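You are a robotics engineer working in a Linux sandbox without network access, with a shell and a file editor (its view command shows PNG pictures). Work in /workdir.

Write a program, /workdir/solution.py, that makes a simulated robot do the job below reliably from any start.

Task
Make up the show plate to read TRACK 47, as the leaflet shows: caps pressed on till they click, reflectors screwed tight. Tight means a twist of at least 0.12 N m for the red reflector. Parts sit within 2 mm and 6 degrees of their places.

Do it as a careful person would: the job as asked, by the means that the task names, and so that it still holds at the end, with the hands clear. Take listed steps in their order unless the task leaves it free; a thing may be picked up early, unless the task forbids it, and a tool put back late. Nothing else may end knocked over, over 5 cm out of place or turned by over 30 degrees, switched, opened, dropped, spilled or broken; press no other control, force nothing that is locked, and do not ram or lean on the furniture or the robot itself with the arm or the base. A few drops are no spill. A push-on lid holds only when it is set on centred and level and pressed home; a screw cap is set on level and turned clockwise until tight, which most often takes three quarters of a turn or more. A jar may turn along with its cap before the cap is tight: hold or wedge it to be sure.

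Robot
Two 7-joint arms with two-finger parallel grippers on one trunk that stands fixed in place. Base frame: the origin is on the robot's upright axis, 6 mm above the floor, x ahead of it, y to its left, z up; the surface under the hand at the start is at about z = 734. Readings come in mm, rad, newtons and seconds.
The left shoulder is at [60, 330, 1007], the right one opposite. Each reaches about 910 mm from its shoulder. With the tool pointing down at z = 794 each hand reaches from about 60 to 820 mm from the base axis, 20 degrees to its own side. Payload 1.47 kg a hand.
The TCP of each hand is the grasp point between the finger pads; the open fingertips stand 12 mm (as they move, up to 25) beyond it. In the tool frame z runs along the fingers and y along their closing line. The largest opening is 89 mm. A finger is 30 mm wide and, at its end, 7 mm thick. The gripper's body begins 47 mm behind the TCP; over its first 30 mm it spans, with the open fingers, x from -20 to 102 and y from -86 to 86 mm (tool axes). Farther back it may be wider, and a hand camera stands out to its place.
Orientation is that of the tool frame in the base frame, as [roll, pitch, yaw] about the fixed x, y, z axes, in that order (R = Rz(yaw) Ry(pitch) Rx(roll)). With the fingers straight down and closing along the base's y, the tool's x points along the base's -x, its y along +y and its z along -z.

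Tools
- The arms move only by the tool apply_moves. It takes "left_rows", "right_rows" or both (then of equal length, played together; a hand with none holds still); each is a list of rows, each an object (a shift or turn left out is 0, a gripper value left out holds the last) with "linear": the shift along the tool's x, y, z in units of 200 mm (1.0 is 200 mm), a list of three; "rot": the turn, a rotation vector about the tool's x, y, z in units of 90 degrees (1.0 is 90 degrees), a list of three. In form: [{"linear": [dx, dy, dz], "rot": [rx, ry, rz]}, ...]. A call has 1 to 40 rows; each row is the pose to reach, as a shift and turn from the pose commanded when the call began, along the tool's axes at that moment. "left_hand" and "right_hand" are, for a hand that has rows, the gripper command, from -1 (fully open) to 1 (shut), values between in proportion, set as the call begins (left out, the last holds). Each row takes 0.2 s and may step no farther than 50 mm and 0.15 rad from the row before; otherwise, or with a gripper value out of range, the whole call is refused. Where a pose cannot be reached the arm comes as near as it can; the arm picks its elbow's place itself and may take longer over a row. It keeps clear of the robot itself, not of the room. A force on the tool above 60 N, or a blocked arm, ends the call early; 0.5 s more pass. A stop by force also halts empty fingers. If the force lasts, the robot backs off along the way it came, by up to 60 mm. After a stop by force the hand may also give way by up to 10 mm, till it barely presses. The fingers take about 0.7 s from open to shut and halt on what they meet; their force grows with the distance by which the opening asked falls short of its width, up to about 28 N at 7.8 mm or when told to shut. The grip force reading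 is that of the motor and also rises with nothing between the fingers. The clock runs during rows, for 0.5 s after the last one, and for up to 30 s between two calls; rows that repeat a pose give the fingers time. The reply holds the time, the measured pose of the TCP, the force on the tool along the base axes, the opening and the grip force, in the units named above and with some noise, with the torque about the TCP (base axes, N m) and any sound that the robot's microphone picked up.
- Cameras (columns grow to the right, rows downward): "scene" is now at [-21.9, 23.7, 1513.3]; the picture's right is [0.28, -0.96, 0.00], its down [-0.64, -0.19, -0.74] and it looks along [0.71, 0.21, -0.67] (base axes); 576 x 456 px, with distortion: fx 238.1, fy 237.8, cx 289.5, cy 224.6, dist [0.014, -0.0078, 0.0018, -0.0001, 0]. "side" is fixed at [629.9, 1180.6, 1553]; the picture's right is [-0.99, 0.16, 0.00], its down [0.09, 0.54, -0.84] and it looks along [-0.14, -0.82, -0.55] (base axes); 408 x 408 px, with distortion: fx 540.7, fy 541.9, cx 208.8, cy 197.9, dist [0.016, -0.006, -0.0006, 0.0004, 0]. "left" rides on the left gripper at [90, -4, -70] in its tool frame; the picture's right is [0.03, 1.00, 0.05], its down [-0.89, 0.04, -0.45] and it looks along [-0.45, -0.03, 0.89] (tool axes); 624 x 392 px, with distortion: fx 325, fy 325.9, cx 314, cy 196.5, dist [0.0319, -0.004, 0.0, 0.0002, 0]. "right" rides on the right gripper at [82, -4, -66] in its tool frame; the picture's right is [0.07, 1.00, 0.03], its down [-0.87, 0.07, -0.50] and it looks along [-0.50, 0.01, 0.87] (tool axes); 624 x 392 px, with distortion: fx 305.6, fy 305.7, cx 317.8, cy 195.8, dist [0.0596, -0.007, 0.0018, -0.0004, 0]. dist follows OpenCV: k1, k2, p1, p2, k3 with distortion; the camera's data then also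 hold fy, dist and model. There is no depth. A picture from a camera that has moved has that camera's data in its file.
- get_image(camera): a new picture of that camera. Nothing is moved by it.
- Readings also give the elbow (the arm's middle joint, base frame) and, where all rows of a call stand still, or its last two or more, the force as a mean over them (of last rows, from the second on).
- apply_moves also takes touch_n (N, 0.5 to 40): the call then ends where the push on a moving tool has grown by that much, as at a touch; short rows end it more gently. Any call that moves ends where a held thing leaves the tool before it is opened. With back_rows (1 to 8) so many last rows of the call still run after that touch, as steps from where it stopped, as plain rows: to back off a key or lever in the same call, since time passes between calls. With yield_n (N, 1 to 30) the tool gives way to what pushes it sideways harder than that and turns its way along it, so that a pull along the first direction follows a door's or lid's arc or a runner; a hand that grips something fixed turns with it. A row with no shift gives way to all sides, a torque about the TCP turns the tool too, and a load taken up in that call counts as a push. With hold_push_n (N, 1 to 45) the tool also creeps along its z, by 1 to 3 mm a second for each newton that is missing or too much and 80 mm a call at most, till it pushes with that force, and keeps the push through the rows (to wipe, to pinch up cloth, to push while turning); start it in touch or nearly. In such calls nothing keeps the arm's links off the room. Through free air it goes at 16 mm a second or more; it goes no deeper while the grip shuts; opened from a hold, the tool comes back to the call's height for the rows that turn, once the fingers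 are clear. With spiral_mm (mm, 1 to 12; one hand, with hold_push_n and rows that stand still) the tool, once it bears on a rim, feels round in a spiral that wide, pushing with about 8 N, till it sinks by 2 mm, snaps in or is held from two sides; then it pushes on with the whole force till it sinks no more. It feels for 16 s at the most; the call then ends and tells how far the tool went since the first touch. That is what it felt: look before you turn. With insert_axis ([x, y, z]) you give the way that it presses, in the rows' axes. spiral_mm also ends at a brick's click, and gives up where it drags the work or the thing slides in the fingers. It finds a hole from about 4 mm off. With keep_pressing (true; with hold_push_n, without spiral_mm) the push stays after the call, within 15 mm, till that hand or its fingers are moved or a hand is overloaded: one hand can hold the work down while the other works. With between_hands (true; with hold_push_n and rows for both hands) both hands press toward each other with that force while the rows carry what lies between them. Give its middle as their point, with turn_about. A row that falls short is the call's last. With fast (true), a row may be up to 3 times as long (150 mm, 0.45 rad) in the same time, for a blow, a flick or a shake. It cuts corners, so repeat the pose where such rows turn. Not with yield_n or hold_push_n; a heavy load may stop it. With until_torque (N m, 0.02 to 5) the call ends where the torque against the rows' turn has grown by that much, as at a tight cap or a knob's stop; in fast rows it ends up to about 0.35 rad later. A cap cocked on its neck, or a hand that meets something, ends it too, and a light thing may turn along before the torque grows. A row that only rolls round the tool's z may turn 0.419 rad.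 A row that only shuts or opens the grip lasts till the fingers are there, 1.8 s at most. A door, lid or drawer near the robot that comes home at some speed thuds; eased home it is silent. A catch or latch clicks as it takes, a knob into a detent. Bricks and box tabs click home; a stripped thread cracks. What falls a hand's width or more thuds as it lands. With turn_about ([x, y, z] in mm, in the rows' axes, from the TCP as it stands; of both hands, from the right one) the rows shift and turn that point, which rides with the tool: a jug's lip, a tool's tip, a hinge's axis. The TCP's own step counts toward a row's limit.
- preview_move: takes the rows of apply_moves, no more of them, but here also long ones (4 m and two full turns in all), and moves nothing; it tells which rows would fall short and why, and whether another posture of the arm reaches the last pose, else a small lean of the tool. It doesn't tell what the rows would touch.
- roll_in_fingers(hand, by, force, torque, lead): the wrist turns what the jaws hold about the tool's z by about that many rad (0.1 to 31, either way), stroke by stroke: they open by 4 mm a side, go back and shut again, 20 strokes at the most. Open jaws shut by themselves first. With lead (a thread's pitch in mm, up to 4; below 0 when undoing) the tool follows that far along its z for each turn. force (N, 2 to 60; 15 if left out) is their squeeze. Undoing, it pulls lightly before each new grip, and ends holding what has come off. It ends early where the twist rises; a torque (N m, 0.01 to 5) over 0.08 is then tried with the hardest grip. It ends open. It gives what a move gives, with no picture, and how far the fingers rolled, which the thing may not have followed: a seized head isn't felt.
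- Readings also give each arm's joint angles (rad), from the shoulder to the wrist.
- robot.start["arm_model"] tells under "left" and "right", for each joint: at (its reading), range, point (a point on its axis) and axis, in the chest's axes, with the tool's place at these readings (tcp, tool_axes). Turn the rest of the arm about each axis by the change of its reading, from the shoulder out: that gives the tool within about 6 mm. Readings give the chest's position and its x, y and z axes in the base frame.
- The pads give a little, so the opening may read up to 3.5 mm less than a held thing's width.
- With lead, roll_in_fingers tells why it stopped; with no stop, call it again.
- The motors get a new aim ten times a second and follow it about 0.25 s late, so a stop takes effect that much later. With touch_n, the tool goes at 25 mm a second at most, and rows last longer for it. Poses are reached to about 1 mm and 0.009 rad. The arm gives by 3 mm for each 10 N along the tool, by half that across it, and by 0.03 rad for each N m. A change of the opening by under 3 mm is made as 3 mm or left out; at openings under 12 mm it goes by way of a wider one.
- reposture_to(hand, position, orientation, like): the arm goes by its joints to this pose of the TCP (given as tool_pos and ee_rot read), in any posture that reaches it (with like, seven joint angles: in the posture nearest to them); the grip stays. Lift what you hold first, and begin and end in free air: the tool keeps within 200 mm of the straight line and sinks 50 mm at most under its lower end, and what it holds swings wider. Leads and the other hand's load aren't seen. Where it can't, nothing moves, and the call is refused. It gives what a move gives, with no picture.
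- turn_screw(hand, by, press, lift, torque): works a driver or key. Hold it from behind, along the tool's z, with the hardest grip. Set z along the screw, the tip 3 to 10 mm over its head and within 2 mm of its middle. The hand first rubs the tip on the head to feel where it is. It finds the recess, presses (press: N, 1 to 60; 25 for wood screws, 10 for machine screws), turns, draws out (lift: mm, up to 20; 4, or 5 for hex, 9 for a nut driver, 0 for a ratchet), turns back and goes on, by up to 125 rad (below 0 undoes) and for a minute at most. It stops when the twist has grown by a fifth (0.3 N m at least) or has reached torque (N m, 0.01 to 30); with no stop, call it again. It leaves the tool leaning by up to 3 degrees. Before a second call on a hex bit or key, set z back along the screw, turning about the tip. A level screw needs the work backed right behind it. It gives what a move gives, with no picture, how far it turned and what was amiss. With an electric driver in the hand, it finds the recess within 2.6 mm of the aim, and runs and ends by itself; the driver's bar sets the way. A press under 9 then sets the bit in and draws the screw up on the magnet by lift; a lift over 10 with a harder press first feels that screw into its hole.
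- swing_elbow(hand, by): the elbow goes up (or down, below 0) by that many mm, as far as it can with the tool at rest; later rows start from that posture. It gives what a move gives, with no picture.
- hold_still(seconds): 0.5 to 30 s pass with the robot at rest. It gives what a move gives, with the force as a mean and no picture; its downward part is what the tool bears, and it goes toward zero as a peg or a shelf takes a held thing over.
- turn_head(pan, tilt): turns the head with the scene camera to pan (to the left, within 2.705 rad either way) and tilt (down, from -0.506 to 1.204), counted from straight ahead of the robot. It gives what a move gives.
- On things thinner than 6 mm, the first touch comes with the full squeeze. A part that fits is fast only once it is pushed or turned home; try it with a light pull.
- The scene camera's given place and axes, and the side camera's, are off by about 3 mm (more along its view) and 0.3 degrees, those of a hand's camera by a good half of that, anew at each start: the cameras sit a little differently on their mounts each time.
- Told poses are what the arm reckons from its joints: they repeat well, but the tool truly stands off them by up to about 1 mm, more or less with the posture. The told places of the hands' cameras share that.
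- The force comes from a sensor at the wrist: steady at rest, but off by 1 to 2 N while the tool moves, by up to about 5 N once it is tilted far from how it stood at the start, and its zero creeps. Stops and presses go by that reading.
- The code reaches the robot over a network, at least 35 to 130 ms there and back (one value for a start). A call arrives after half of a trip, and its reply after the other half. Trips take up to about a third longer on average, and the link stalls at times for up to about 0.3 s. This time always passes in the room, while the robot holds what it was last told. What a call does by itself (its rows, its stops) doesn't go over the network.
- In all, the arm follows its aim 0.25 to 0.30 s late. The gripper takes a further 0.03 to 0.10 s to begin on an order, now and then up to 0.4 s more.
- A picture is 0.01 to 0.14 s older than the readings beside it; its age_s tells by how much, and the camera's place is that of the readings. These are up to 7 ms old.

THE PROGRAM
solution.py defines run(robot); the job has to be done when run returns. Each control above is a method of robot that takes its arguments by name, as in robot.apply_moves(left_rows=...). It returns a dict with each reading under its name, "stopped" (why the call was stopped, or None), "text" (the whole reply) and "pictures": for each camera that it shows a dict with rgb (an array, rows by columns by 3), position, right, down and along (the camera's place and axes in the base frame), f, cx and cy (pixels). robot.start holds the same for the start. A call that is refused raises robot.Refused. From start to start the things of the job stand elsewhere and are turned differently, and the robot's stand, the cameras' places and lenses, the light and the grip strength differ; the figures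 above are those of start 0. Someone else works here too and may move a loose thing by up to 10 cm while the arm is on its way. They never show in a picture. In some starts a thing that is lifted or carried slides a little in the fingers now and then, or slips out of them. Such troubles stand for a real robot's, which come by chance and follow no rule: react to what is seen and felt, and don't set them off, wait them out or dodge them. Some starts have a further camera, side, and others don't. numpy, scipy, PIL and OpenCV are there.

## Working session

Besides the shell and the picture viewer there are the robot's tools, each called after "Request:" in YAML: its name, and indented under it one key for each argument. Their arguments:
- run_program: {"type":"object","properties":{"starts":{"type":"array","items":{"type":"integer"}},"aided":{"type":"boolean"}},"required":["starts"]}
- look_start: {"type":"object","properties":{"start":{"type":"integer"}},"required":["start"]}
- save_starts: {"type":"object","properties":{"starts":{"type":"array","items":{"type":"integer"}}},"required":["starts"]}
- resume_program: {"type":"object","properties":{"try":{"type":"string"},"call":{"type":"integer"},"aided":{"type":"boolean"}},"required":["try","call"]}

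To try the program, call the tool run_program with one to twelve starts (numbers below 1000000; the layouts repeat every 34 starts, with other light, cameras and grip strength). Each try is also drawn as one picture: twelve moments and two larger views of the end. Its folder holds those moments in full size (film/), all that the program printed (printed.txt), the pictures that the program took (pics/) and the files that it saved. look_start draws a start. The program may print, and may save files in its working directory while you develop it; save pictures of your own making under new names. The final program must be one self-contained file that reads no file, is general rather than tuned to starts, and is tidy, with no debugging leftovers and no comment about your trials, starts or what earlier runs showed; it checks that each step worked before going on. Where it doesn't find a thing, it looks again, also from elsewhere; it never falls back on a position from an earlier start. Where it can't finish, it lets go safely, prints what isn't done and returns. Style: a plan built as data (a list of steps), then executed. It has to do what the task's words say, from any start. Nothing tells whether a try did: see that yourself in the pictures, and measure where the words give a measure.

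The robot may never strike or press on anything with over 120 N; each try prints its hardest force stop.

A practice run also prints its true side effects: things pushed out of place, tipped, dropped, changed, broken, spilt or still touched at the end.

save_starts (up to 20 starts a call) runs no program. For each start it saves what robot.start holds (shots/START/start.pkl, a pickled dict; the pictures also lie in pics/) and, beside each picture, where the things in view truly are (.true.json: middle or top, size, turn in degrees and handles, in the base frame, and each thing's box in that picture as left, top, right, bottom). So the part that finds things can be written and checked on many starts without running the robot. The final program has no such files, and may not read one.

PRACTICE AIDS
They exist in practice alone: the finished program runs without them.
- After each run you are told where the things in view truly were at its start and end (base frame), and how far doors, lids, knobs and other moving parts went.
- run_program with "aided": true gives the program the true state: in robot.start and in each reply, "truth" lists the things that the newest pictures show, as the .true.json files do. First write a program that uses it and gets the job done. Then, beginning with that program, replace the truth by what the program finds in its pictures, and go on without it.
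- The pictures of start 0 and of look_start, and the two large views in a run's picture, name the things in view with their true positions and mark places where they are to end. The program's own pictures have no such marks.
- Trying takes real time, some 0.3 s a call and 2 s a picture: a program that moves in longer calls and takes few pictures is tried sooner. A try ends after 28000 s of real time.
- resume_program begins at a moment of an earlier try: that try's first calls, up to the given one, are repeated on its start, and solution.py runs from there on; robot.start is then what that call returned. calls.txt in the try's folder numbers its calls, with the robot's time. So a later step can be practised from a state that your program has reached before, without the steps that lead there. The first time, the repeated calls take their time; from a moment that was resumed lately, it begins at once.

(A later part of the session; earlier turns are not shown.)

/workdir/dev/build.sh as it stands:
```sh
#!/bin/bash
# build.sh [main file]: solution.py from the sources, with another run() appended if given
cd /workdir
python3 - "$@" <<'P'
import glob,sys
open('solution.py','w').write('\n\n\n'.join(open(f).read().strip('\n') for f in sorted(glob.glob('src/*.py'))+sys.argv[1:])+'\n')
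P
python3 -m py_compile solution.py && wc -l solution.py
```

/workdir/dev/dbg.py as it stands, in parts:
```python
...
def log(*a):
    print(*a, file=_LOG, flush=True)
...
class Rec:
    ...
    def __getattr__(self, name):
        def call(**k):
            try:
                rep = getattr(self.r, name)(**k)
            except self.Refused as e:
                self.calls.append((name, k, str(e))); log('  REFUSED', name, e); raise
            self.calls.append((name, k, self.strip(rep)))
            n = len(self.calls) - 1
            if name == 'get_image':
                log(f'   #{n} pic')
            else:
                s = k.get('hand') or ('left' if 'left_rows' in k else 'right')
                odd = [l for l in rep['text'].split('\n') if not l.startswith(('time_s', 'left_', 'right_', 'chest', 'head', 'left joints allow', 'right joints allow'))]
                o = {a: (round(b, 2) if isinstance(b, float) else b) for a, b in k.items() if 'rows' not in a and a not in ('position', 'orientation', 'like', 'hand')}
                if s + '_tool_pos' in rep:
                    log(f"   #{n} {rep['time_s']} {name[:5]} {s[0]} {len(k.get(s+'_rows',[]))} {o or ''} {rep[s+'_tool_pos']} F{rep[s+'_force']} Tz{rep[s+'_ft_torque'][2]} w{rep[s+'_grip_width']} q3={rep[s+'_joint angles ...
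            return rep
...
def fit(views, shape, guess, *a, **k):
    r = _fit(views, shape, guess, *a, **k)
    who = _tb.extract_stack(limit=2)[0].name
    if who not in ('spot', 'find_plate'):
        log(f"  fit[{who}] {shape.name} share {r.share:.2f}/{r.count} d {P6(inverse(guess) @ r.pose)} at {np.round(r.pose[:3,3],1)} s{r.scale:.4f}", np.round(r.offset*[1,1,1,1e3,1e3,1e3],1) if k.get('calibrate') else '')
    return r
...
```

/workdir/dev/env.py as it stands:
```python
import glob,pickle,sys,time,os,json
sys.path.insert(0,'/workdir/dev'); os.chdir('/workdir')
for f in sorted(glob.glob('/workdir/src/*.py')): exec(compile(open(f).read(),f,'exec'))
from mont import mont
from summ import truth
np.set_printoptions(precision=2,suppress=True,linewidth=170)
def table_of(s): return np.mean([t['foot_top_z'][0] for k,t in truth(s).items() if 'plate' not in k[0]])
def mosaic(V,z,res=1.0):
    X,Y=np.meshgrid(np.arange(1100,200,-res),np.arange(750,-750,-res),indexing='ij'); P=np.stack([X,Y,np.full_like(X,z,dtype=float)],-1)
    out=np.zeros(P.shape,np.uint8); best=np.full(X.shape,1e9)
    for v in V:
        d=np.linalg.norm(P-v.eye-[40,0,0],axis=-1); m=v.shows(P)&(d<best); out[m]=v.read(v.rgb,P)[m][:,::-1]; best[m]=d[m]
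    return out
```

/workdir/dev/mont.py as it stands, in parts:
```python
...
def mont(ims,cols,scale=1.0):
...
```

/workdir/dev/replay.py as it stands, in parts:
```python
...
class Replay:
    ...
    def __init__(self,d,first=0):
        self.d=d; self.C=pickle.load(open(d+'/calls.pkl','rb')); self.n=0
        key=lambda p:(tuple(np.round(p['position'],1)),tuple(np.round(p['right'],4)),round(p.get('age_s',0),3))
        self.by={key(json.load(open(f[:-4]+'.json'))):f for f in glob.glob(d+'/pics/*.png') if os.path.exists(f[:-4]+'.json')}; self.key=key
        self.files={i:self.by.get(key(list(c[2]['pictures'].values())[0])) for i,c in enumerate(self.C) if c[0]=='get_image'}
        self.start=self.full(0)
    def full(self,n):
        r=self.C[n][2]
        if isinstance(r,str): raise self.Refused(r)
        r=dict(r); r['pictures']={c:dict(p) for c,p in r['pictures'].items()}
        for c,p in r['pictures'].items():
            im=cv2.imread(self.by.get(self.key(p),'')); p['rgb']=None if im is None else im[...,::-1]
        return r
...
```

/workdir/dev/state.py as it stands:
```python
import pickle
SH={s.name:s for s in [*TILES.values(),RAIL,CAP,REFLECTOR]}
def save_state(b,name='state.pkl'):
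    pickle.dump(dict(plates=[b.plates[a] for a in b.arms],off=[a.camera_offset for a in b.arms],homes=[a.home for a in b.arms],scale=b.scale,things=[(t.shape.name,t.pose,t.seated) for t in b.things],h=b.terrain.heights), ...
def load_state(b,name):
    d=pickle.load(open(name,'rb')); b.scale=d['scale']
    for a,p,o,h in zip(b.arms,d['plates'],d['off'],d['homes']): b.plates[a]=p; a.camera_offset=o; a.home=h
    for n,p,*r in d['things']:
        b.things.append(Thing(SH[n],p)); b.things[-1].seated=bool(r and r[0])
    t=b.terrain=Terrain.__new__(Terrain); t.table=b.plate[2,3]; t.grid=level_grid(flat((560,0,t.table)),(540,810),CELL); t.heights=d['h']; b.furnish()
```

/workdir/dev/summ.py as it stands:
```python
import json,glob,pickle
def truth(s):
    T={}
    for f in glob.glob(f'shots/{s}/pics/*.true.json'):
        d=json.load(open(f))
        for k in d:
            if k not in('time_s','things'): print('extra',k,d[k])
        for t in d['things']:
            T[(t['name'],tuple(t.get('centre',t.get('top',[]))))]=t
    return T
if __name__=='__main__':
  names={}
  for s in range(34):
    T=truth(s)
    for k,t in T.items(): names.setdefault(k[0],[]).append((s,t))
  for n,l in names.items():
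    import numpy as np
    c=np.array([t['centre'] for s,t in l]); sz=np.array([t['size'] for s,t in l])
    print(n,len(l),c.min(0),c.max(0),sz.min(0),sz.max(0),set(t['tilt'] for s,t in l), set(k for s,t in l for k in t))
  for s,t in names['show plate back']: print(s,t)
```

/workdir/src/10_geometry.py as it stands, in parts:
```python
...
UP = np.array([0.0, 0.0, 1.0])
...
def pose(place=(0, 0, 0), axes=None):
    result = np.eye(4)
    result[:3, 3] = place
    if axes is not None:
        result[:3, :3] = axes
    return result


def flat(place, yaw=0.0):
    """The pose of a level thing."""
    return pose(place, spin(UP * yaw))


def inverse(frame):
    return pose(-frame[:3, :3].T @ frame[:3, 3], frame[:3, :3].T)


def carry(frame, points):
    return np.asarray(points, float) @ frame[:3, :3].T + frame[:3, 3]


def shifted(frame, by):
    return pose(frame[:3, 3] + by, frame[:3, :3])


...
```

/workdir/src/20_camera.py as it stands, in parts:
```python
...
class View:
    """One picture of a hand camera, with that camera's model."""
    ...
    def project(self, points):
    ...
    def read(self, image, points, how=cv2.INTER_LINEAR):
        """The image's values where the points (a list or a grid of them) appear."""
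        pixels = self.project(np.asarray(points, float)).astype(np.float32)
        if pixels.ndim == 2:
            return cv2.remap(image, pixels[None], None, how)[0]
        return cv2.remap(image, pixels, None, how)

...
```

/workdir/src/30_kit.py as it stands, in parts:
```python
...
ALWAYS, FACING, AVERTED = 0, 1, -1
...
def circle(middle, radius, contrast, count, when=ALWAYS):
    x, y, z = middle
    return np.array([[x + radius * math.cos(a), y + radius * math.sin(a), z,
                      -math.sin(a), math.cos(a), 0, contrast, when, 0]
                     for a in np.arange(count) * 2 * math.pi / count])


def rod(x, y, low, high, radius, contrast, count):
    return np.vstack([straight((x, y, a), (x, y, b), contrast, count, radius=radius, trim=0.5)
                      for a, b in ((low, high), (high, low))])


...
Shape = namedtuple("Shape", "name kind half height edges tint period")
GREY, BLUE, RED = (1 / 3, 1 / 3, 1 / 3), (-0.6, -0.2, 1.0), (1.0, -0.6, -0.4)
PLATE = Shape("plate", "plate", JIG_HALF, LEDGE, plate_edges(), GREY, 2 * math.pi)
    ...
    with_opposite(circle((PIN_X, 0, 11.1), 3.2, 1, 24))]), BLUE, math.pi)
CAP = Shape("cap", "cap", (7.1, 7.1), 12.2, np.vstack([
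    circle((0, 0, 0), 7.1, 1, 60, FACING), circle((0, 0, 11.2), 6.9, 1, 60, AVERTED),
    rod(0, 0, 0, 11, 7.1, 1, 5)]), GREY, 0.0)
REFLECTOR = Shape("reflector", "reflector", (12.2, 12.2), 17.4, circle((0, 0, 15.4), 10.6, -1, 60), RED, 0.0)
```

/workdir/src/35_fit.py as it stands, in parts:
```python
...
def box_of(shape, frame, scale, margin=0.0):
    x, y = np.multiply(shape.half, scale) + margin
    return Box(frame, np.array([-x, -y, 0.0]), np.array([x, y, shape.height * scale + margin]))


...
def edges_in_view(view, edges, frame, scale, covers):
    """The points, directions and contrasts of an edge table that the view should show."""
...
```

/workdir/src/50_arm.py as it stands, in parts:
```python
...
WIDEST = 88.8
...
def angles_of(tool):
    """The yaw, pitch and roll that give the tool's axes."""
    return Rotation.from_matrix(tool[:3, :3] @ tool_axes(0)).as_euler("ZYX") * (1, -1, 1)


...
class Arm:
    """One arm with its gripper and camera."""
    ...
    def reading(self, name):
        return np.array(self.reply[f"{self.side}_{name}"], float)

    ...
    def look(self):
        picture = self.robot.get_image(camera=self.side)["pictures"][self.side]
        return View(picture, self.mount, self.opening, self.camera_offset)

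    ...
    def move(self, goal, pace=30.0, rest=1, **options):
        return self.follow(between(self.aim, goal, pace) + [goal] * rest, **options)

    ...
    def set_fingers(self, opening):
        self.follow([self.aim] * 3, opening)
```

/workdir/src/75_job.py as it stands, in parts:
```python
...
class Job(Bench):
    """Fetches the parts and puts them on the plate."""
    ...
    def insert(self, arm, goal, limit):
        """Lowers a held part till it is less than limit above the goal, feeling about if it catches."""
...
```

View /workdir/dev/m1.png

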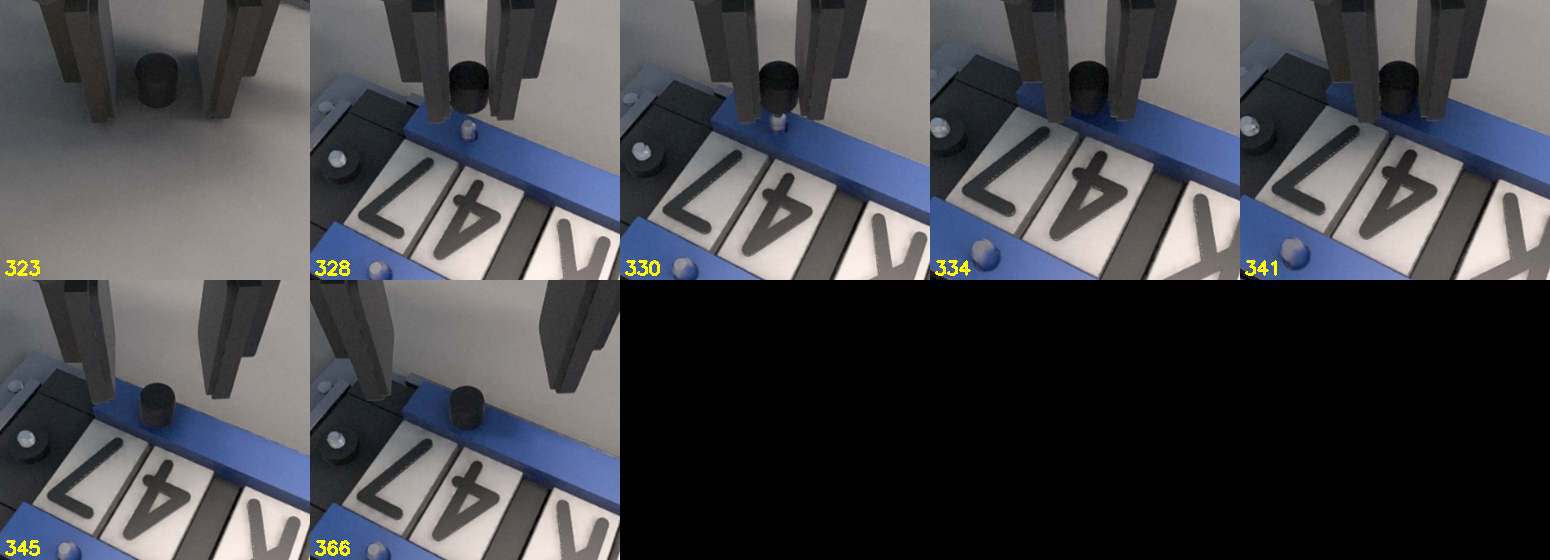

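```bash
cd /workdir && cat > dev/zoom.py <<'P'
from replay import *
def bench(d,state):
    R=Replay(d); b=Job.__new__(Job); b.robot=R; b.plates={}; b.things=[]; b.scale=1
    b.arms=[]
    for side in ('left','right'):
        a=Arm.__new__(Arm); a.side=side; a.sign=1 if side=='right' else -1; a.camera_offset=np.zeros(6)
        for n,c in enumerate(R.C):
            if not isinstance(c[2],str) and side in c[2]['pictures']:
                r=R.full(n)
                if r['pictures'][side]['rgb'] is None: continue
                a.reply=r; a.mount=inverse(a.tool)@View(r['pictures'][side],np.eye(4),WIDEST,np.zeros(6)).told; break
        b.arms.append(a)
    load_state(b,state); b.R=R
    return b
def view(b,n):
    r=b.R.full(n); side=b.R.C[n][1]['camera']; a=[a for a in b.arms if a.side==side][0]
    v=View(r['pictures'][side],a.mount,r[side+'_grip_width'],a.camera_offset); v.raw=r['pictures'][side]['rgb']; v.arm=a
    return v
def zoom(v,shape,frame,scale,half=40,k=5,gamma=0.6,draw=True,edges=None):
    c=np.round(v.project(carry(frame,[(0,0,shape.height/2)]))[0]).astype(int)
    im=cv2.copyMakeBorder(np.ascontiguousarray(v.raw[...,::-1]),200,200,200,200,0)[200+c[1]-half:200+c[1]+half,200+c[0]-half:200+c[0]+half]
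    im=cv2.resize(np.uint8(255*(im/255.)**gamma),None,fx=k,fy=k,interpolation=cv2.INTER_CUBIC)
    if draw:
        pts,_,con=edges_in_view(v,shape.edges if edges is None else edges,frame,scale,())
        for p,s in zip(v.project(carry(frame,pts*scale)),con):
            q=((p-c+half+0.5)*k-0.5); cv2.circle(im,(int(round(q[0])),int(round(q[1]))),1,(0,255,0) if s>0 else (0,255,255),-1)
    return np.ascontiguousarray(im[::-1,::-1])
P
cat > dev/t1.py <<'P'
from zoom import *
b=bench('runs/017_start1','runs/017_start1/state.pkl'); ims=[]
for n,p in ((318,(697,-105.5,730.9)),(323,(697.6,-105.3,730.9)),(328,(553.1,-67.3,772.2)),(330,(552.7,-67.5,765.8)),(345,(553.1,-68.3,752.2)),(366,(553.1,-68.3,751))):
    v=view(b,n); f=fit([v],CAP,flat(p),b.scale,(2,2,.1),0,(5,3,2,1.5)); print(n,f.share,f.pose[:3,3]); ims.append(zoom(v,CAP,f.pose,b.scale,half=38,k=5,gamma=.5))
b=bench('runs/018_start1','runs/017_start1/state.pkl')
for n,p in ((3,(581,-225,730.9)),(8,(581,-225,730.9)),(13,(584.5,-109.7,771.8)),(15,(584.4,-110.2,757.4)),(19,(584.6,-110,749.9)),(27,(584.6,-110,745.6))):
    v=view(b,n); f=fit([v],REFLECTOR,flat(p),b.scale,(2,2,.1),0,(5,3,2,1.5)); print(n,f.share,f.pose[:3,3]); ims.append(cv2.resize(zoom(v,REFLECTOR,f.pose,b.scale,half=48,k=5,gamma=.5),(380,380)))
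cv2.imwrite('dev/m1.png',mont(ims,4))
for k,t in truth(1).items():
    if 'cap' in k[0] or 'refl' in k[0]: print(t)
P
python3 dev/t1.py
```

```text
Traceback (most recent call last):
  File "/workdir/dev/t1.py", line 2, in <module>
    b=bench('runs/017_start1','runs/017_start1/state.pkl'); ims=[]
  File "/workdir/dev/zoom.py", line 11, in bench
    a.reply=r; a.mount=inverse(a.tool)@View(r['pictures'][side],np.eye(4),WIDEST,np.zeros(6)).told; break
                               ^^^^^^
  File "/workdir/src/50_arm.py", line 59, in tool
    return pose(self.reading("tool_pos"), Rotation.from_euler("xyz", self.reading("ee_rot")).as_matrix())
                ~~~~~~~~~~~~^^^^^^^^^^^^
  File "/workdir/src/50_arm.py", line 55, in reading
    return np.array(self.reply[f"{self.side}_{name}"], float)
                    ~~~~~~~~~~^^^^^^^^^^^^^^^^^^^^^^^
KeyError: 'left_tool_pos'
```

View /workdir/dev/m1.png

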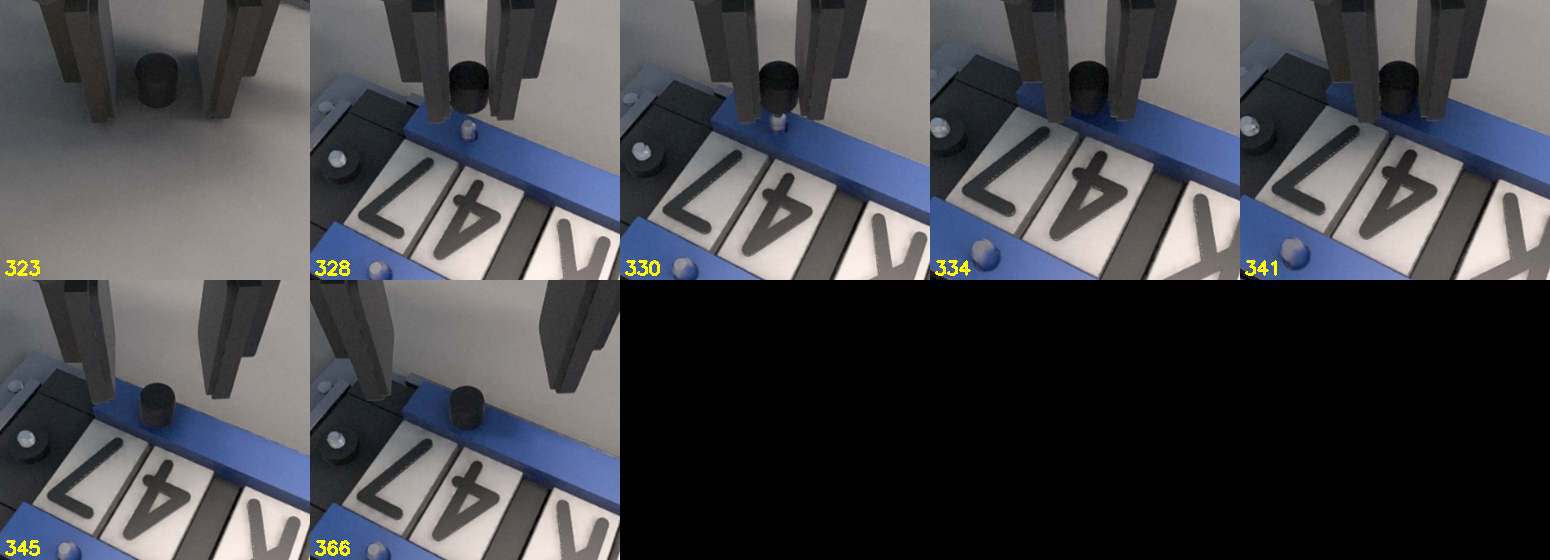

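```bash
cd /workdir && python3 - <<'P'
s=open('dev/zoom.py').read()
s=s.replace("r=R.full(n)\n","r=full(R,n)\n").replace("r=b.R.full(n);","r=full(b.R,n);")
s=s.replace("def bench","def full(R,n):\n    r=R.full(n); m=n\n    while isinstance(R.C[m][2],str) or 'left_tool_pos' not in R.C[m][2]: m=m-1 if m else len(R.C)-1\n    return {**R.C[m][2],**r}\ndef bench")
open('dev/zoom.py','w').write(s)
P
python3 dev/t1.py
```

```text
318 0.4 [ 697.05 -105.24  730.9 ]
323 0.35714285714285715 [ 698.15 -105.69  730.9 ]
328 0.4358974358974359 [553.19 -67.28 772.2 ]
330 0.46153846153846156 [552.67 -67.56 765.8 ]
345 0.42857142857142855 [554.74 -67.97 752.19]
366 0.4857142857142857 [554.11 -68.09 750.99]
3 0.5666666666666667 [ 580.99 -224.86  730.91]
8 0.5833333333333334 [ 581.42 -225.02  730.9 ]
13 0.52 [ 584.47 -109.65  771.8 ]
15 0.5576923076923077 [ 585.   -110.09  757.4 ]
19 0.5294117647058824 [ 586.09 -109.56  749.9 ]
27 0.55 [ 584.33 -110.31  745.6 ]
{'name': 'black push cap', 'centre': [553.0, -280.0, 737.0], 'size': [14.0, 14.0, 12.0], 'yaw': -169.0, 'tilt': 0, 'foot_top_z': [730.0, 743.0]}
{'name': 'black push cap', 'centre': [815.0, -238.0, 737.0], 'size': [14.0, 14.0, 12.0], 'yaw': -152.0, 'tilt': 0, 'foot_top_z': [730.0, 743.0], 'box': [36, 338, 50, 348]}
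{'name': 'black push cap', 'centre': [698.0, -105.0, 737.0], 'size': [14.0, 14.0, 12.0], 'yaw': 129.0, 'tilt': 0, 'foot_top_z': [730.0, 743.0], 'box': [98, 281, 111, 293]}
{'name': 'black push cap', 'centre': [462.0, -211.0, 737.0], 'size': [14.0, 14.0, 12.0], 'yaw': 52.0, 'tilt': 0, 'foot_top_z': [730.0, 743.0]}
{'name': 'red reflector', 'centre': [683.0, -345.0, 739.0], 'size': [24.0, 24.0, 17.0], 'yaw': 37.0, 'tilt': 0, 'foot_top_z': [730.0, 748.0]}
{'name': 'red reflector', 'centre': [580.0, -225.0, 739.0], 'size': [24.0, 24.0, 17.0], 'yaw': 152.0, 'tilt': 0, 'foot_top_z': [730.0, 748.0], 'box': [-29, 222, -2, 240]}
```

View /workdir/dev/m1.png

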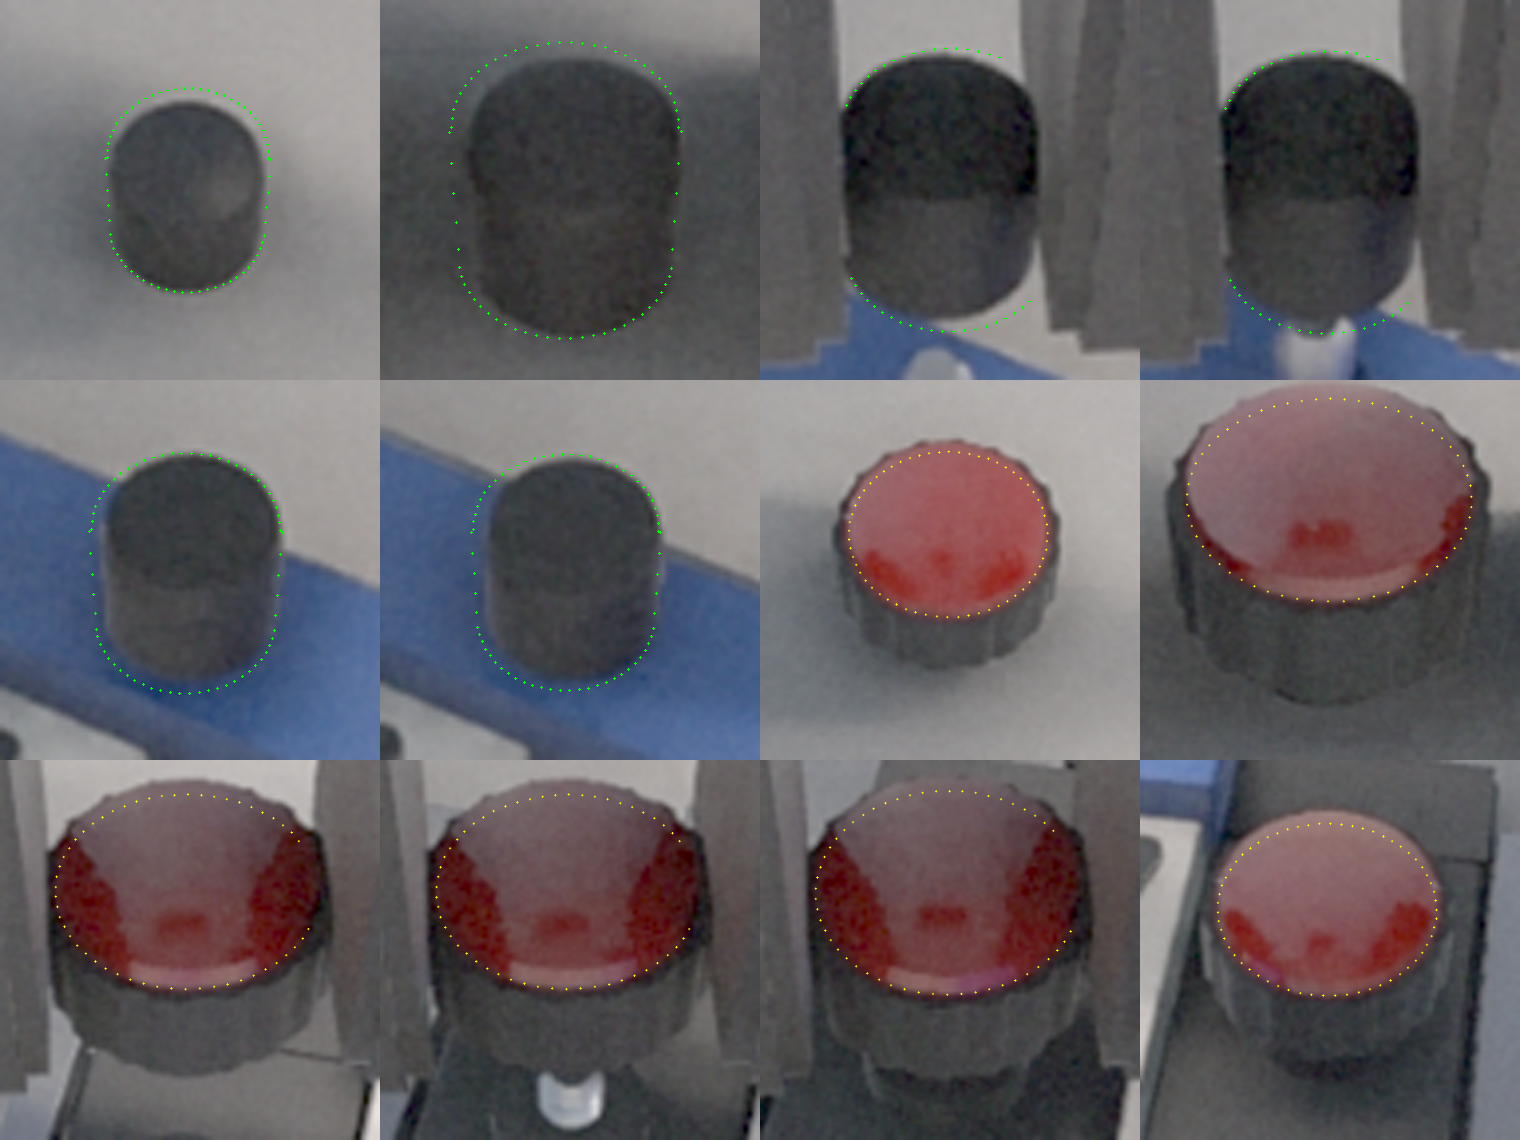

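```bash
cd /workdir && cat > dev/t1.py <<'P'
from zoom import *
b=bench('runs/017_start1','runs/017_start1/state.pkl'); ims=[]
D=[(view(b,n),p) for n,p in ((318,(697,-105.5,730.9)),(323,(697.6,-105.3,730.9)),(328,(553.1,-67.8,772.4)),(330,(552.7,-67.8,765.8)),(345,(553.8,-68.3,752.2)),(366,(553.6,-68.3,751)))]
def capm(r0,r1,h): return CAP._replace(edges=np.vstack([circle((0,0,0),r0,1,60,FACING),circle((0,0,h),r1,1,60,AVERTED),rod(0,0,0,h,r0,1,5)]))
res=[]
for r0 in (6.4,6.5,6.6,6.7,6.8):
  for r1 in (6.2,6.4,6.5,6.6,6.7):
    for h in (10.8,11.2,11.6,12):
        res.append((np.mean([fit([v],capm(r0,r1,h),flat(p),b.scale,(2,2,.1),0,(5,3,2,1.5)).share for v,p in D]),r0,r1,h))
res.sort(reverse=True); print(np.array(res[:10]))
M=capm(*res[0][1:])
for v,p in D:
    f=fit([v],M,flat(p),b.scale,(2,2,.1),0,(5,3,2,1.5)); pl=fit([v],PLATE,b.plates[v.arm],b.scale,(.7,.7,.4),(0,0,.003),(4,3,2,1.5),[box_of(t.shape,t.pose,b.scale,1) for t in b.things if t.seated]).pose
    print(f.share,f.pose[:3,3],'tool',carry(inverse(v.tool),f.pose[:3,3]),'plate',carry(inverse(pl),f.pose[:3,3])); ims.append(zoom(v,M,f.pose,b.scale,half=38,k=5,gamma=.5))
b=bench('runs/018_start1','runs/017_start1/state.pkl')
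D=[(view(b,n),p) for n,p in ((3,(581,-225,730.9)),(8,(581,-225,730.9)),(13,(584.5,-109.7,772.3)),(15,(584.4,-110.2,757.4)),(19,(584.6,-110,749.7)),(27,(584.6,-110,745.6)))]
def refm(z0,r0,z1,r1): return REFLECTOR._replace(edges=np.vstack([circle((0,0,z0),r0,-1,60,FACING),circle((0,0,z1),r1,-1,60,AVERTED)]))
res=[]
for z0 in (13,14,14.7,15.4):
 for r0 in (10.6,10.8,11):
  for dz in (0.4,0.8,1.2,1.6,2):
   for r1 in (10.4,10.6,10.8,11):
        res.append((np.mean([fit([v],refm(z0,r0,z0+dz,r1),flat(p),b.scale,(2,2,.1),0,(5,3,2,1.5)).share for v,p in D]),z0,r0,z0+dz,r1))
res.sort(reverse=True); print(np.array(res[:14]))
M=refm(*res[0][1:])
for v,p in D:
    f=fit([v],M,flat(p),b.scale,(2,2,.1),0,(5,3,2,1.5)); pl=fit([v],PLATE,b.plates[v.arm],b.scale,(.7,.7,.4),(0,0,.003),(4,3,2,1.5),[box_of(t.shape,t.pose,b.scale,1) for t in b.things if t.seated]).pose
    print(f.share,f.pose[:3,3],'tool',carry(inverse(v.tool),f.pose[:3,3]),'plate',carry(inverse(pl),f.pose[:3,3])); ims.append(cv2.resize(zoom(v,M,f.pose,b.scale,half=50,k=5,gamma=.5),(380,380)))
cv2.imwrite('dev/m1.png',mont(ims,4,0.7))
P
python3 dev/t1.py
```

```text
[[ 0.96  6.4   6.4  11.2 ]
 [ 0.96  6.4   6.5  10.8 ]
 [ 0.95  6.4   6.6  10.8 ]
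 [ 0.95  6.4   6.2  11.2 ]
 [ 0.95  6.5   6.2  11.2 ]
 [ 0.95  6.4   6.4  10.8 ]
 [ 0.95  6.5   6.5  10.8 ]
 [ 0.95  6.5   6.4  10.8 ]
 [ 0.94  6.5   6.6  10.8 ]
 [ 0.94  6.4   6.5  11.2 ]]
1.0 [ 697.87 -104.92  730.9 ] tool [ 0.84  0.12 71.6 ] plate [115.78 113.13   0.21]
0.9857142857142858 [ 698.5  -104.81  730.87] tool [ 2.6   0.53 24.22] plate [115.24 113.62   0.28]
1.0 [553.64 -67.87 772.39] tool [ 1.24 -0.12 28.75] plate [ 77.89 -31.08  41.41]
0.9318181818181818 [552.78 -68.21 765.8 ] tool [ 0.92 -0.13 29.12] plate [ 78.31 -31.97  34.71]
0.8571428571428571 [554.14 -67.7  752.2 ] tool [ 1.33  0.22 48.53] plate [ 77.81 -31.06  21.33]
0.9857142857142858 [553.82 -67.5  751.  ] tool [ 1.07  0.42 50.52] plate [ 77.85 -31.38  20.17]
[[ 0.94 13.   10.8  14.6  10.8 ]
 [ 0.93 14.7  10.6  16.3  10.6 ]
 [ 0.93 13.   10.6  15.   10.6 ]
 [ 0.93 14.   10.8  15.6  10.6 ]
 [ 0.93 14.   10.6  15.6  10.6 ]
 [ 0.93 15.4  10.6  17.   10.4 ]
 [ 0.92 13.   11.   14.6  10.6 ]
 [ 0.92 13.   10.6  14.6  11.  ]
 [ 0.92 13.   10.6  15.   10.8 ]
 [ 0.91 14.   10.8  15.2  10.8 ]
 [ 0.91 14.   10.6  16.   10.6 ]
 [ 0.91 14.7  10.8  15.9  10.6 ]
 [ 0.91 14.7  10.8  16.3  10.4 ]
 [ 0.91 13.   11.   14.2  11.  ]]
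1.0 [ 579.44 -225.25  730.9 ] tool [-1.25 -0.41 74.12] plate [235.7   -6.54   0.48]
0.9833333333333333 [ 578.84 -225.63  730.91] tool [-2.87 -0.23 23.52] plate [235.61  -6.48   0.27]
0.8 [ 582.59 -110.01  772.3 ] tool [-2.34 -0.18 32.43] plate [120.23  -2.59  41.57]
0.8846153846153846 [ 582.68 -110.59  757.41] tool [-2.82 -0.23 32.96] plate [120.87  -2.47  26.56]
1.0 [ 583.77 -110.07  749.71] tool [-2.81 -0.32 32.58] plate [120.01  -1.01  18.92]
1.0 [ 586.37 -110.07  745.62] tool [ 1.27 -0.92 59.9 ] plate [119.88   1.17  15.22]
```

```bash
cd /workdir && python3 - <<'P'
import pickle,sys
sys.path.insert(0,'dev')
C=pickle.load(open('runs/018_start1/calls.pkl','rb'))
print(C[24][2]['text']); print({k:v for k,v in C[24][2].items() if not k.startswith(('left','right','chest','text'))})
from summ import truth
import glob
T=set()
for d in glob.glob('shots/*'):
    for k,t in truth(int(d.split('/')[1])).items():
        if t['tilt']: T.add((k[0],t['tilt']))
print(T)
P
dev/L 017 | grep -B6 SEAT | cut -c1-150 | sed -n 1,50p
```

```text
time_s: 778.1
left_tool_pos: [469.7, 300.4, 1009.9]
left_ee_rot: [3.14, -0.002, -1.567]
left_force: [0.2, -0.7, -0.5]
left_mean force: [0.31, -0.55, -0.45]
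left_ft_torque: [0.08, -0.01, -0.02]
left_grip_width: 23.2
left_finger_force: 0.0
left_joint angles: [0.567, -0.246, -0.45, 2.149, -0.112, 1.22, -1.398]
left_elbow: [50.9, 363.1, 1302.9]
right_tool_pos: [584.8, -108.8, 781.2]
right_ee_rot: [-3.14, 0.042, -2.953]
right_force: [-1.0, -0.4, -0.8]
right_mean force: [-0.8, -0.45, -1.01]
right_ft_torque: [0.05, -0.18, -0.01]
right_grip_width: 36.0
right_finger_force: 0.0
right_joint angles: [0.963, 0.663, -0.63, 1.841, 0.529, 0.768, 3.012]
right_elbow: [207.0, -172.1, 1211.9]
chest position: [0.0, 0.1, 1007.0]
chest axes: [[1.0, 0.0, 0.0], [0.0, 1.0, 0.0], [0.0, 0.0, 1.0]]
head pan, tilt: [0.021, 0.923]
fingers rolled: 16.057
strokes: 6
{'stopped': None, 'time_s': 778.1, 'head pan, tilt': [0.021, 0.923], 'fingers rolled': 16.057, 'strokes': 6, 'pictures': {}}
set()
   #25 188.9  l 10 {'touch_n': 2.5} [583.1, 108.6, 767.2] F[0.4, 0.3, 0.8] Tz0.02 w42.9  row 6: touch
   #26 190.0  l 2  [582.8, 108.1, 767.4] F[1.3, 1.6, 2.5] Tz0.06 w42.9  
   #27 191.0  l 1  [581.8, 107.4, 769.7] F[-0.1, 0.0, 0.0] Tz-0.02 w42.9  
   #28 192.0  l 1  [582.2, 107.8, 770.0] F[-0.3, -0.1, -0.3] Tz-0.01 w42.9  
   #29 193.8  l 9 {'touch_n': 2.5} [583.1, 108.5, 766.5] F[0.1, 0.4, -0.4] Tz0.0 w42.9  row 6: touch
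   #30 194.8  l 2  [583.0, 108.4, 766.7] F[1.2, 2.2, 1.6] Tz0.05 w42.9  
  SEAT tile T [-0.31 -0.47  2.  ] [-0.   0.  -0.2]
--
   #53 226.8  l 5 {'touch_n': 3} [583.4, 69.4, 780.7] F[-0.3, -0.4, -0.4] Tz0.0 w42.9  
  fit[held_pose] tile R share 0.59/208 d [-0.19 -0.02  0.27] [-0.   1.5  0. ] at [583.3  72.9 753.5]
  fit[bring] plate share 0.68/178 d [ 0.04 -0.05 -0.01] [0.  0.  0.1] at [583.9  10.7 730.2]
   #55 228.3  l 3 {'touch_n': 3} [583.4, 70.0, 775.1] F[0.1, 0.1, -0.3] Tz-0.01 w42.9  
   #56 231.7  l 16 {'touch_n': 2.5} [583.5, 69.8, 764.7] F[-0.2, 0.0, 0.1] Tz-0.01 w42.9  row 14: touch
   #57 232.8  l 2  [583.6, 69.7, 764.7] F[-1.7, 0.4, 3.5] Tz-0.01 w42.9  
  SEAT tile R [ 0.12 -0.17  1.13] [ 0. -0. -0.]
--
   #78 259.4  l 5 {'touch_n': 3} [583.2, 43.8, 780.9] F[-0.1, -0.1, -0.5] Tz0.01 w42.9  
  fit[held_pose] tile A share 0.66/167 d [-0.07 -0.02 -0.05] [-0.   0.3 -0. ] at [583.4  43.4 753.2]
  fit[bring] plate share 0.61/146 d [ 0.63 -0.03  0.17] [-0.  0. -0.] at [583.9  10.1 730.3]
   #80 261.0  l 3 {'touch_n': 3} [583.5, 44.2, 775.5] F[-0.3, 0.0, -0.6] Tz0.0 w42.9  
   #81 264.3  l 16 {'touch_n': 2.5} [584.2, 44.1, 765.6] F[-0.2, -0.1, 0.0] Tz-0.01 w42.9  row 13: touch
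   #82 265.4  l 2  [584.3, 44.1, 765.5] F[-2.1, 0.8, 3.6] Tz0.03 w42.9  
  SEAT tile A [-0.3   0.47  1.21] [ 0.1  0.1 -0.1]
--
   #125 320.5  l 12 {'touch_n': 2.5} [583.5, 16.2, 768.3] F[0.0, 0.1, 0.4] Tz-0.01 w42.9  row 7: touch
   #126 321.5  l 2  [583.6, 16.6, 768.1] F[0.5, 0.3, 2.3] Tz-0.01 w42.9  
   #127 322.4  l 1  [582.8, 16.6, 769.7] F[-0.2, 0.1, 0.0] Tz0.0 w42.9  
   #128 323.3  l 1  [584.3, 16.8, 770.4] F[-0.3, 0.0, -0.6] Tz0.0 w42.9  
   #129 325.3  l 11 {'touch_n': 2.5} [584.1, 15.9, 766.6] F[-0.2, 0.0, -0.4] Tz-0.02 w42.9  row 6: touch
   #130 326.4  l 2  [584.2, 16.0, 765.6] F[0.1, 0.1, -0.3] Tz-0.01 w42.9  
  SEAT tile C [0.66 0.25 1.47] [ 0.1 -0.  -0.1]
--
   #174 391.6  l 16 {'touch_n': 2.5} [584.3, -11.7, 767.8] F[-0.2, -0.4, -0.5] Tz-0.01 w42.9  row 10: touch
   #175 392.7  l 2  [584.3, -11.8, 766.8] F[-0.3, 0.0, -0.6] Tz0.0 w42.9  
   #176 393.6  l 1  [584.2, -12.0, 770.5] F[-0.1, -0.1, -0.8] Tz-0.02 w42.9  
   #177 394.4  l 1  [584.1, -12.0, 770.4] F[-0.2, -0.1, -0.7] Tz-0.01 w42.9  
   #178 396.9  l 11 {'touch_n': 2.5} [584.5, -11.9, 764.8] F[-0.2, -0.5, -0.4] Tz0.0 w42.9  row 9: touch
   #179 398.0  l 2  [584.5, -11.9, 764.7] F[-1.5, 0.3, 3.0] Tz0.02 w42.9  
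  SEAT tile K [-0.23  0.15  0.86] [ 0.   0.4 -0. ]
--
   #199 424.2  l 5 {'touch_n': 3} [584.7, -46.8, 781.4] F[-0.3, -0.1, -0.5] Tz0.0 w42.9  
  fit[held_pose] tile 4 share 0.58/145 d [0.05 0.04 0.21] [0.  0.4 0.1] at [584.3 -50.7 754. ]
  fit[bring] plate share 0.65/188 d [ 0.4  -0.24  0.34] [ 0.  0. -0.] at [583.7  10.4 730.5]
   #201 425.7  l 3 {'touch_n': 3} [583.5, -47.0, 775.8] F[0.1, -0.4, -0.6] Tz0.0 w42.9  
   #202 429.4  l 16 {'touch_n': 2.5} [584.1, -47.7, 764.3] F[0.0, -0.2, 0.1] Tz-0.01 w42.9  row 15: touch
   #203 430.5  l 2  [584.5, -48.0, 764.3] F[-0.3, 0.2, 3.0] Tz-0.01 w42.9  
  SEAT tile 4 [0.67 0.19 0.19] [0.1 0.  0.2]
--
   #232 475.4  l 5 {'touch_n': 3} [584.5, -87.5, 781.1] F[0.2, -0.4, -0.4] Tz-0.01 w42.9  
  fit[held_pose] tile 7 share 0.66/144 d [ 0.62 -0.01  0.03] [ 0.  -1.4 -0. ] at [584.3 -79.5 753.3]
```

```bash
cd /workdir && python3 - <<'P'
s=open('src/30_kit.py').read()
i=s.index('CAP = Shape')
s=s[:i]+'''CAP = Shape("cap", "cap", (6.8, 6.8), 12.2, np.vstack([
    circle((0, 0, 0), 6.45, 1, 60, FACING), circle((0, 0, 11), 6.45, 1, 60, AVERTED),
    rod(0, 0, 0, 11, 6.45, 1, 5)]), GREY, 0.0)
REFLECTOR = Shape("reflector", "reflector", (12.2, 12.2), 17.4, np.vstack([
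    circle((0, 0, 14.3), 10.7, -1, 60, FACING), circle((0, 0, 15.9), 10.6, -1, 60, AVERTED)]), RED, 0.0)
'''
open('src/30_kit.py','w').write(s)
P
cat > dev/main_x.py <<'P'
def run(robot):
    b=Job(robot); load_state(b,'/workdir/runs/017_start1/state.pkl'); a=b.arms[1]
    a.move(a.aim@flat((0,0,0),-2.0))
    a.set_fingers(0)
    log(a.reading('ft_torque'))
    for k in range(40):
        a.move(a.aim@flat((0,0,0),0.008 if k<25 else 0.03)); log(k,a.reading('ft_torque'),angles_of(a.tool)[0])
    a.set_fingers(34)
    a.move(shifted(a.aim,UP*25)); a.look()
P
dev/build.sh dev/state.py dev/main_x.py dev/dbg.py
```

```text
1259 solution.py
```

Request:
resume_program:
  try: "018_start1"
  call: 488
  aided: true

```text
start 1: the program ran to its end; ended at 831 s after 47 calls; force stops 0; side effects: none; picture: runs/019_start1/film.png
truly, at the start (base frame, mm): letter t tile middle [427.0, 360.0, 736.0], turned 143.0 degrees; letter r tile middle [406.0, 266.0, 736.0], turned 77.0 degrees; letter a tile middle [424.0, 105.0, 736.0], turned -141.0 degrees; letter c tile middle [708.0, 352.0, 736.0], turned -28.0 degrees; letter k tile middle [586.0, 399.0, 736.0], turned 4.0 degrees; figure four tile middle [682.0, 185.0, 736.0], turned -79.0 degrees; figure seven tile middle [738.0, 250.0, 736.0], turned 150.0 degrees; clamp rail middle [665.0, 30.0, 736.0], turned -83.0 degrees; clamp rail middle [763.0, 5.0, 736.0], turned 92.0 degrees; black push cap middle [553.0, -280.0, 737.0], turned -169.0 degrees; black push cap middle [815.0, -238.0, 737.0], turned -152.0 degrees; black push cap middle [698.0, -105.0, 737.0], turned 129.0 degrees; black push cap middle [462.0, -211.0, 737.0], turned 52.0 degrees; red reflector middle [683.0, -345.0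, 739.0], turned 37.0 degrees; red reflector middle [580.0, -225.0, 739.0], turned 152.0 degrees; show plate back middle [585.0, 10.0, 746.0], turned -90.0 degrees
truly, at the end (base frame, mm): letter t tile middle [585.0, 100.0, 742.0], turned -90.0 degrees; letter r tile middle [585.0, 72.0, 742.0], turned -90.0 degrees; letter a tile middle [585.0, 44.0, 742.0], turned -90.0 degrees; letter c tile middle [585.0, 15.0, 742.0], turned -90.0 degrees; letter k tile middle [585.0, -13.0, 742.0], turned -90.0 degrees; figure four tile middle [586.0, -51.0, 742.0], turned -90.0 degrees; figure seven tile middle [586.0, -79.0, 742.0], turned -90.0 degrees; clamp rail middle [617.0, 10.0, 746.0], turned -90.0 degrees; clamp rail middle [554.0, 10.0, 746.0], turned 90.0 degrees; red reflector middle [683.0, -345.0, 739.0], turned 37.0 degrees; red reflector middle [586.0, -110.0, 754.0], turned -70.0 degrees; show plate back middle [585.0, 11.0, 746.0], turned -90.0 degrees; figure one tile middle [506.0, 255.0, 736.0], turned -84.0 degrees; purple bolt pot middle [521.0, 436.0, 758.0], turned -139.0 degrees; letter p tile middle [578.0, 296.0, 736.0], turned -113.0 degrees; leaflet middle [898.0, 12.0, 870.0], turned -90.0 degrees
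```

```bash
cd /workdir && grep -v '^   #' runs/019_start1/log.txt | cut -c1-60 | paste - - - ; grep heard runs/019_start1/log.txt; grep '#' runs/019_start1/log.txt | sed -n '1,6p;40,50p' | cut -c1-150
```

```text
[ 0.05 -0.14 -0.02]	0 [ 0.06 -0.16  0.  ] 2.183592653589793	1 [ 0.01 -0.22  0.  ] 2.1745926535897935
2 [ 0.03 -0.26  0.01] 2.165592653589793	3 [ 0.03 -0.22  0.01] 2.1555926535897934	4 [ 0.01 -0.25  0.  ] 2.1555926535897934
5 [-0.14 -0.21  0.  ] 2.1485926535897937	6 [-0.05 -0.18  0.  ] 2.1395926535897933	7 [ 0.01 -0.24  0.  ] 2.1315926535897933
8 [-0.06 -0.18  0.01] 2.1225926535897934	9 [ 0.03 -0.2   0.  ] 2.1135926535897935	10 [-0.06 -0.15  0.01] 2.104592653589793
11 [ 0.02 -0.17  0.  ] 2.0965926535897936	12 [ 0.08 -0.2   0.01] 2.0855926535897935	13 [ 0.06 -0.18  0.01] 2.0765926535897936
14 [-0.12 -0.13  0.01] 2.0685926535897936	15 [-0.09 -0.11  0.01] 2.0685926535897936	16 [ 0.01 -0.11  0.01] 2.0575926535897926
17 [0. 0. 0.] 2.049592653589793	18 [-0.11 -0.13  0.01] 2.0385926535897934	19 [-0.02 -0.17  0.01] 2.029592653589793
20 [-0.12 -0.15  0.  ] 2.0195926535897932	21 [-0.06  0.02  0.01] 2.0105926535897933	22 [-0.08  0.02  0.  ] 2.0105926535897933
23 [-0.07 -0.08  0.01] 2.0015926535897934	24 [-0.01 -0.15  0.01] 1.9915926535897932	25 [-0.01 -0.13  0.01] 1.960592653589793
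26 [ 0.   -0.16  0.  ] 1.9285926535897935	27 [-0.15 -0.12  0.01] 1.8985926535897928	28 [-0.04  0.    0.01] 1.8705926535897934
29 [-0.09 -0.09  0.01] 1.839592653589793	30 [-0.18  0.12  0.01] 1.8085926535897934	31 [ 0.02 -0.05  0.01] 1.7795926535897932
32 [-0.08  0.13  0.01] 1.7535926535897932	33 [-0.05  0.05  0.01] 1.722592653589793	34 [-0.02 -0.05  0.  ] 1.6965926535897935
35 [ 0.04 -0.06  0.01] 1.6635926535897934	36 [ 0.03 -0.09  0.01] 1.6295926535897935	37 [ 0.06 -0.08  0.02] 1.597592653589793
38 [-0.05  0.01  0.01] 1.5705926535897934	39 [ 0.01 -0.1   0.01] 1.5445926535897931	
   #1 pic
   #2 pic
   #3 783.2 apply r 20  [585.1, -109.7, 781.1] F[-0.8, -0.6, -1.1] Tz-0.01 w36.0 q3=-0.241 
   #4 784.7 apply r 3 {'right_hand': 1.0} [585.0, -110.1, 781.1] F[-2.0, -1.7, -0.7] Tz-0.02 w24.3 q3=-0.241 
   #5 785.9 apply r 2  [584.9, -110.0, 781.1] F[-1.6, -3.3, -1.0] Tz0.0 w24.3 q3=-0.246 
   #6 787.0 apply r 2  [584.9, -109.9, 781.1] F[-1.9, -3.1, -1.2] Tz0.0 w24.3 q3=-0.248 
   #40 824.1 apply r 2  [584.9, -109.9, 781.0] F[-0.9, -3.8, -0.9] Tz0.01 w24.3 q3=-0.346 
   #41 825.3 apply r 2  [584.8, -109.9, 781.0] F[-0.9, -4.0, -1.0] Tz0.01 w24.3 q3=-0.353 
   #42 826.3 apply r 2  [584.8, -109.9, 781.0] F[-1.0, -4.1, -0.8] Tz0.02 w24.3 q3=-0.36 
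   #43 827.5 apply r 2  [584.7, -110.0, 781.1] F[-1.4, -3.7, -0.7] Tz0.01 w24.3 q3=-0.363 
   #44 828.6 apply r 2  [584.8, -109.9, 781.0] F[-1.2, -3.3, -0.8] Tz0.01 w24.3 q3=-0.368 
   #45 830.0 apply r 3 {'right_hand': 0.23} [584.6, -108.8, 781.1] F[-1.4, -0.2, -1.1] Tz-0.02 w33.9 q3=-0.363 
   #46 831.1 apply r 2  [584.7, -109.1, 806.3] F[-1.1, -0.4, -0.8] Tz-0.01 w33.9 q3=-0.386 
   #47 pic
```

```bash
cd /workdir && cat > dev/main_x.py <<'P'
def run(robot):
    b=Job(robot); load_state(b,'/workdir/runs/017_start1/state.pkl'); a=b.arms[1]
    for k in range(3):
        a.reply=robot.roll_in_fingers(hand=a.side,by=31,force=28,torque=0.18,lead=1.0); a.aim=a.tool
        if a.reply['stopped']: break
    log(a.reading('joint angles'))
    a.move(a.aim@flat((0,0,0),-1.0))
    a.set_fingers(0)
    log(a.reading('ft_torque'))
    for k in range(40):
        a.move(a.aim@flat((0,0,0),0.008 if k<20 else 0.03)); log(k,a.reading('ft_torque')[2],round(angles_of(a.tool)[0],3))
    a.set_fingers(34)
    a.move(shifted(a.aim,UP*25)); a.look()
P
dev/build.sh dev/state.py dev/main_x.py dev/dbg.py
```

```text
1263 solution.py
```

Request:
resume_program:
  try: "018_start1"
  call: 488
  aided: true

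```text
start 1: the program ran to its end; ended at 862 s after 48 calls; force stops 0; side effects: none; picture: runs/020_start1/film.png
truly, at the start (base frame, mm): letter t tile middle [427.0, 360.0, 736.0], turned 143.0 degrees; letter r tile middle [406.0, 266.0, 736.0], turned 77.0 degrees; letter a tile middle [424.0, 105.0, 736.0], turned -141.0 degrees; letter c tile middle [708.0, 352.0, 736.0], turned -28.0 degrees; letter k tile middle [586.0, 399.0, 736.0], turned 4.0 degrees; figure four tile middle [682.0, 185.0, 736.0], turned -79.0 degrees; figure seven tile middle [738.0, 250.0, 736.0], turned 150.0 degrees; clamp rail middle [665.0, 30.0, 736.0], turned -83.0 degrees; clamp rail middle [763.0, 5.0, 736.0], turned 92.0 degrees; black push cap middle [553.0, -280.0, 737.0], turned -169.0 degrees; black push cap middle [815.0, -238.0, 737.0], turned -152.0 degrees; black push cap middle [698.0, -105.0, 737.0], turned 129.0 degrees; black push cap middle [462.0, -211.0, 737.0], turned 52.0 degrees; red reflector middle [683.0, -345.0, 739.0], turned 37.0 degrees; red reflector middle [580.0, -225.0, 739.0], turned 152.0 degrees; show plate back middle [585.0, 10.0, 746.0], turned -90.0 degrees
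truly, at the end (base frame, mm): letter t tile middle [585.0, 101.0, 742.0], turned -90.0 degrees; letter r tile middle [584.0, 72.0, 742.0], turned -90.0 degrees; letter a tile middle [584.0, 44.0, 742.0], turned -90.0 degrees; letter c tile middle [584.0, 15.0, 742.0], turned -90.0 degrees; letter k tile middle [585.0, -13.0, 742.0], turned -90.0 degrees; figure four tile middle [585.0, -51.0, 742.0], turned -89.0 degrees; figure seven tile middle [585.0, -79.0, 742.0], turned -90.0 degrees; clamp rail middle [616.0, 10.0, 746.0], turned -90.0 degrees; clamp rail middle [553.0, 10.0, 746.0], turned 90.0 degrees; black push cap middle [553.0, -280.0, 737.0], turned -169.0 degrees; black push cap middle [553.0, -68.0, 758.0], turned 129.0 degrees; red reflector middle [683.0, -345.0, 739.0], turned 37.0 degrees; red reflector middle [585.0, -110.0, 754.0], turned 127.0 degrees; show plate back middle [585.0, 10.0, 746.0], turned -90.0 degrees; figure one tile middle [506.0, 255.0, 736.0], turned -84.0 degrees; purple bolt pot middle [521.0, 436.0, 758.0], turned -139.0 degrees
```

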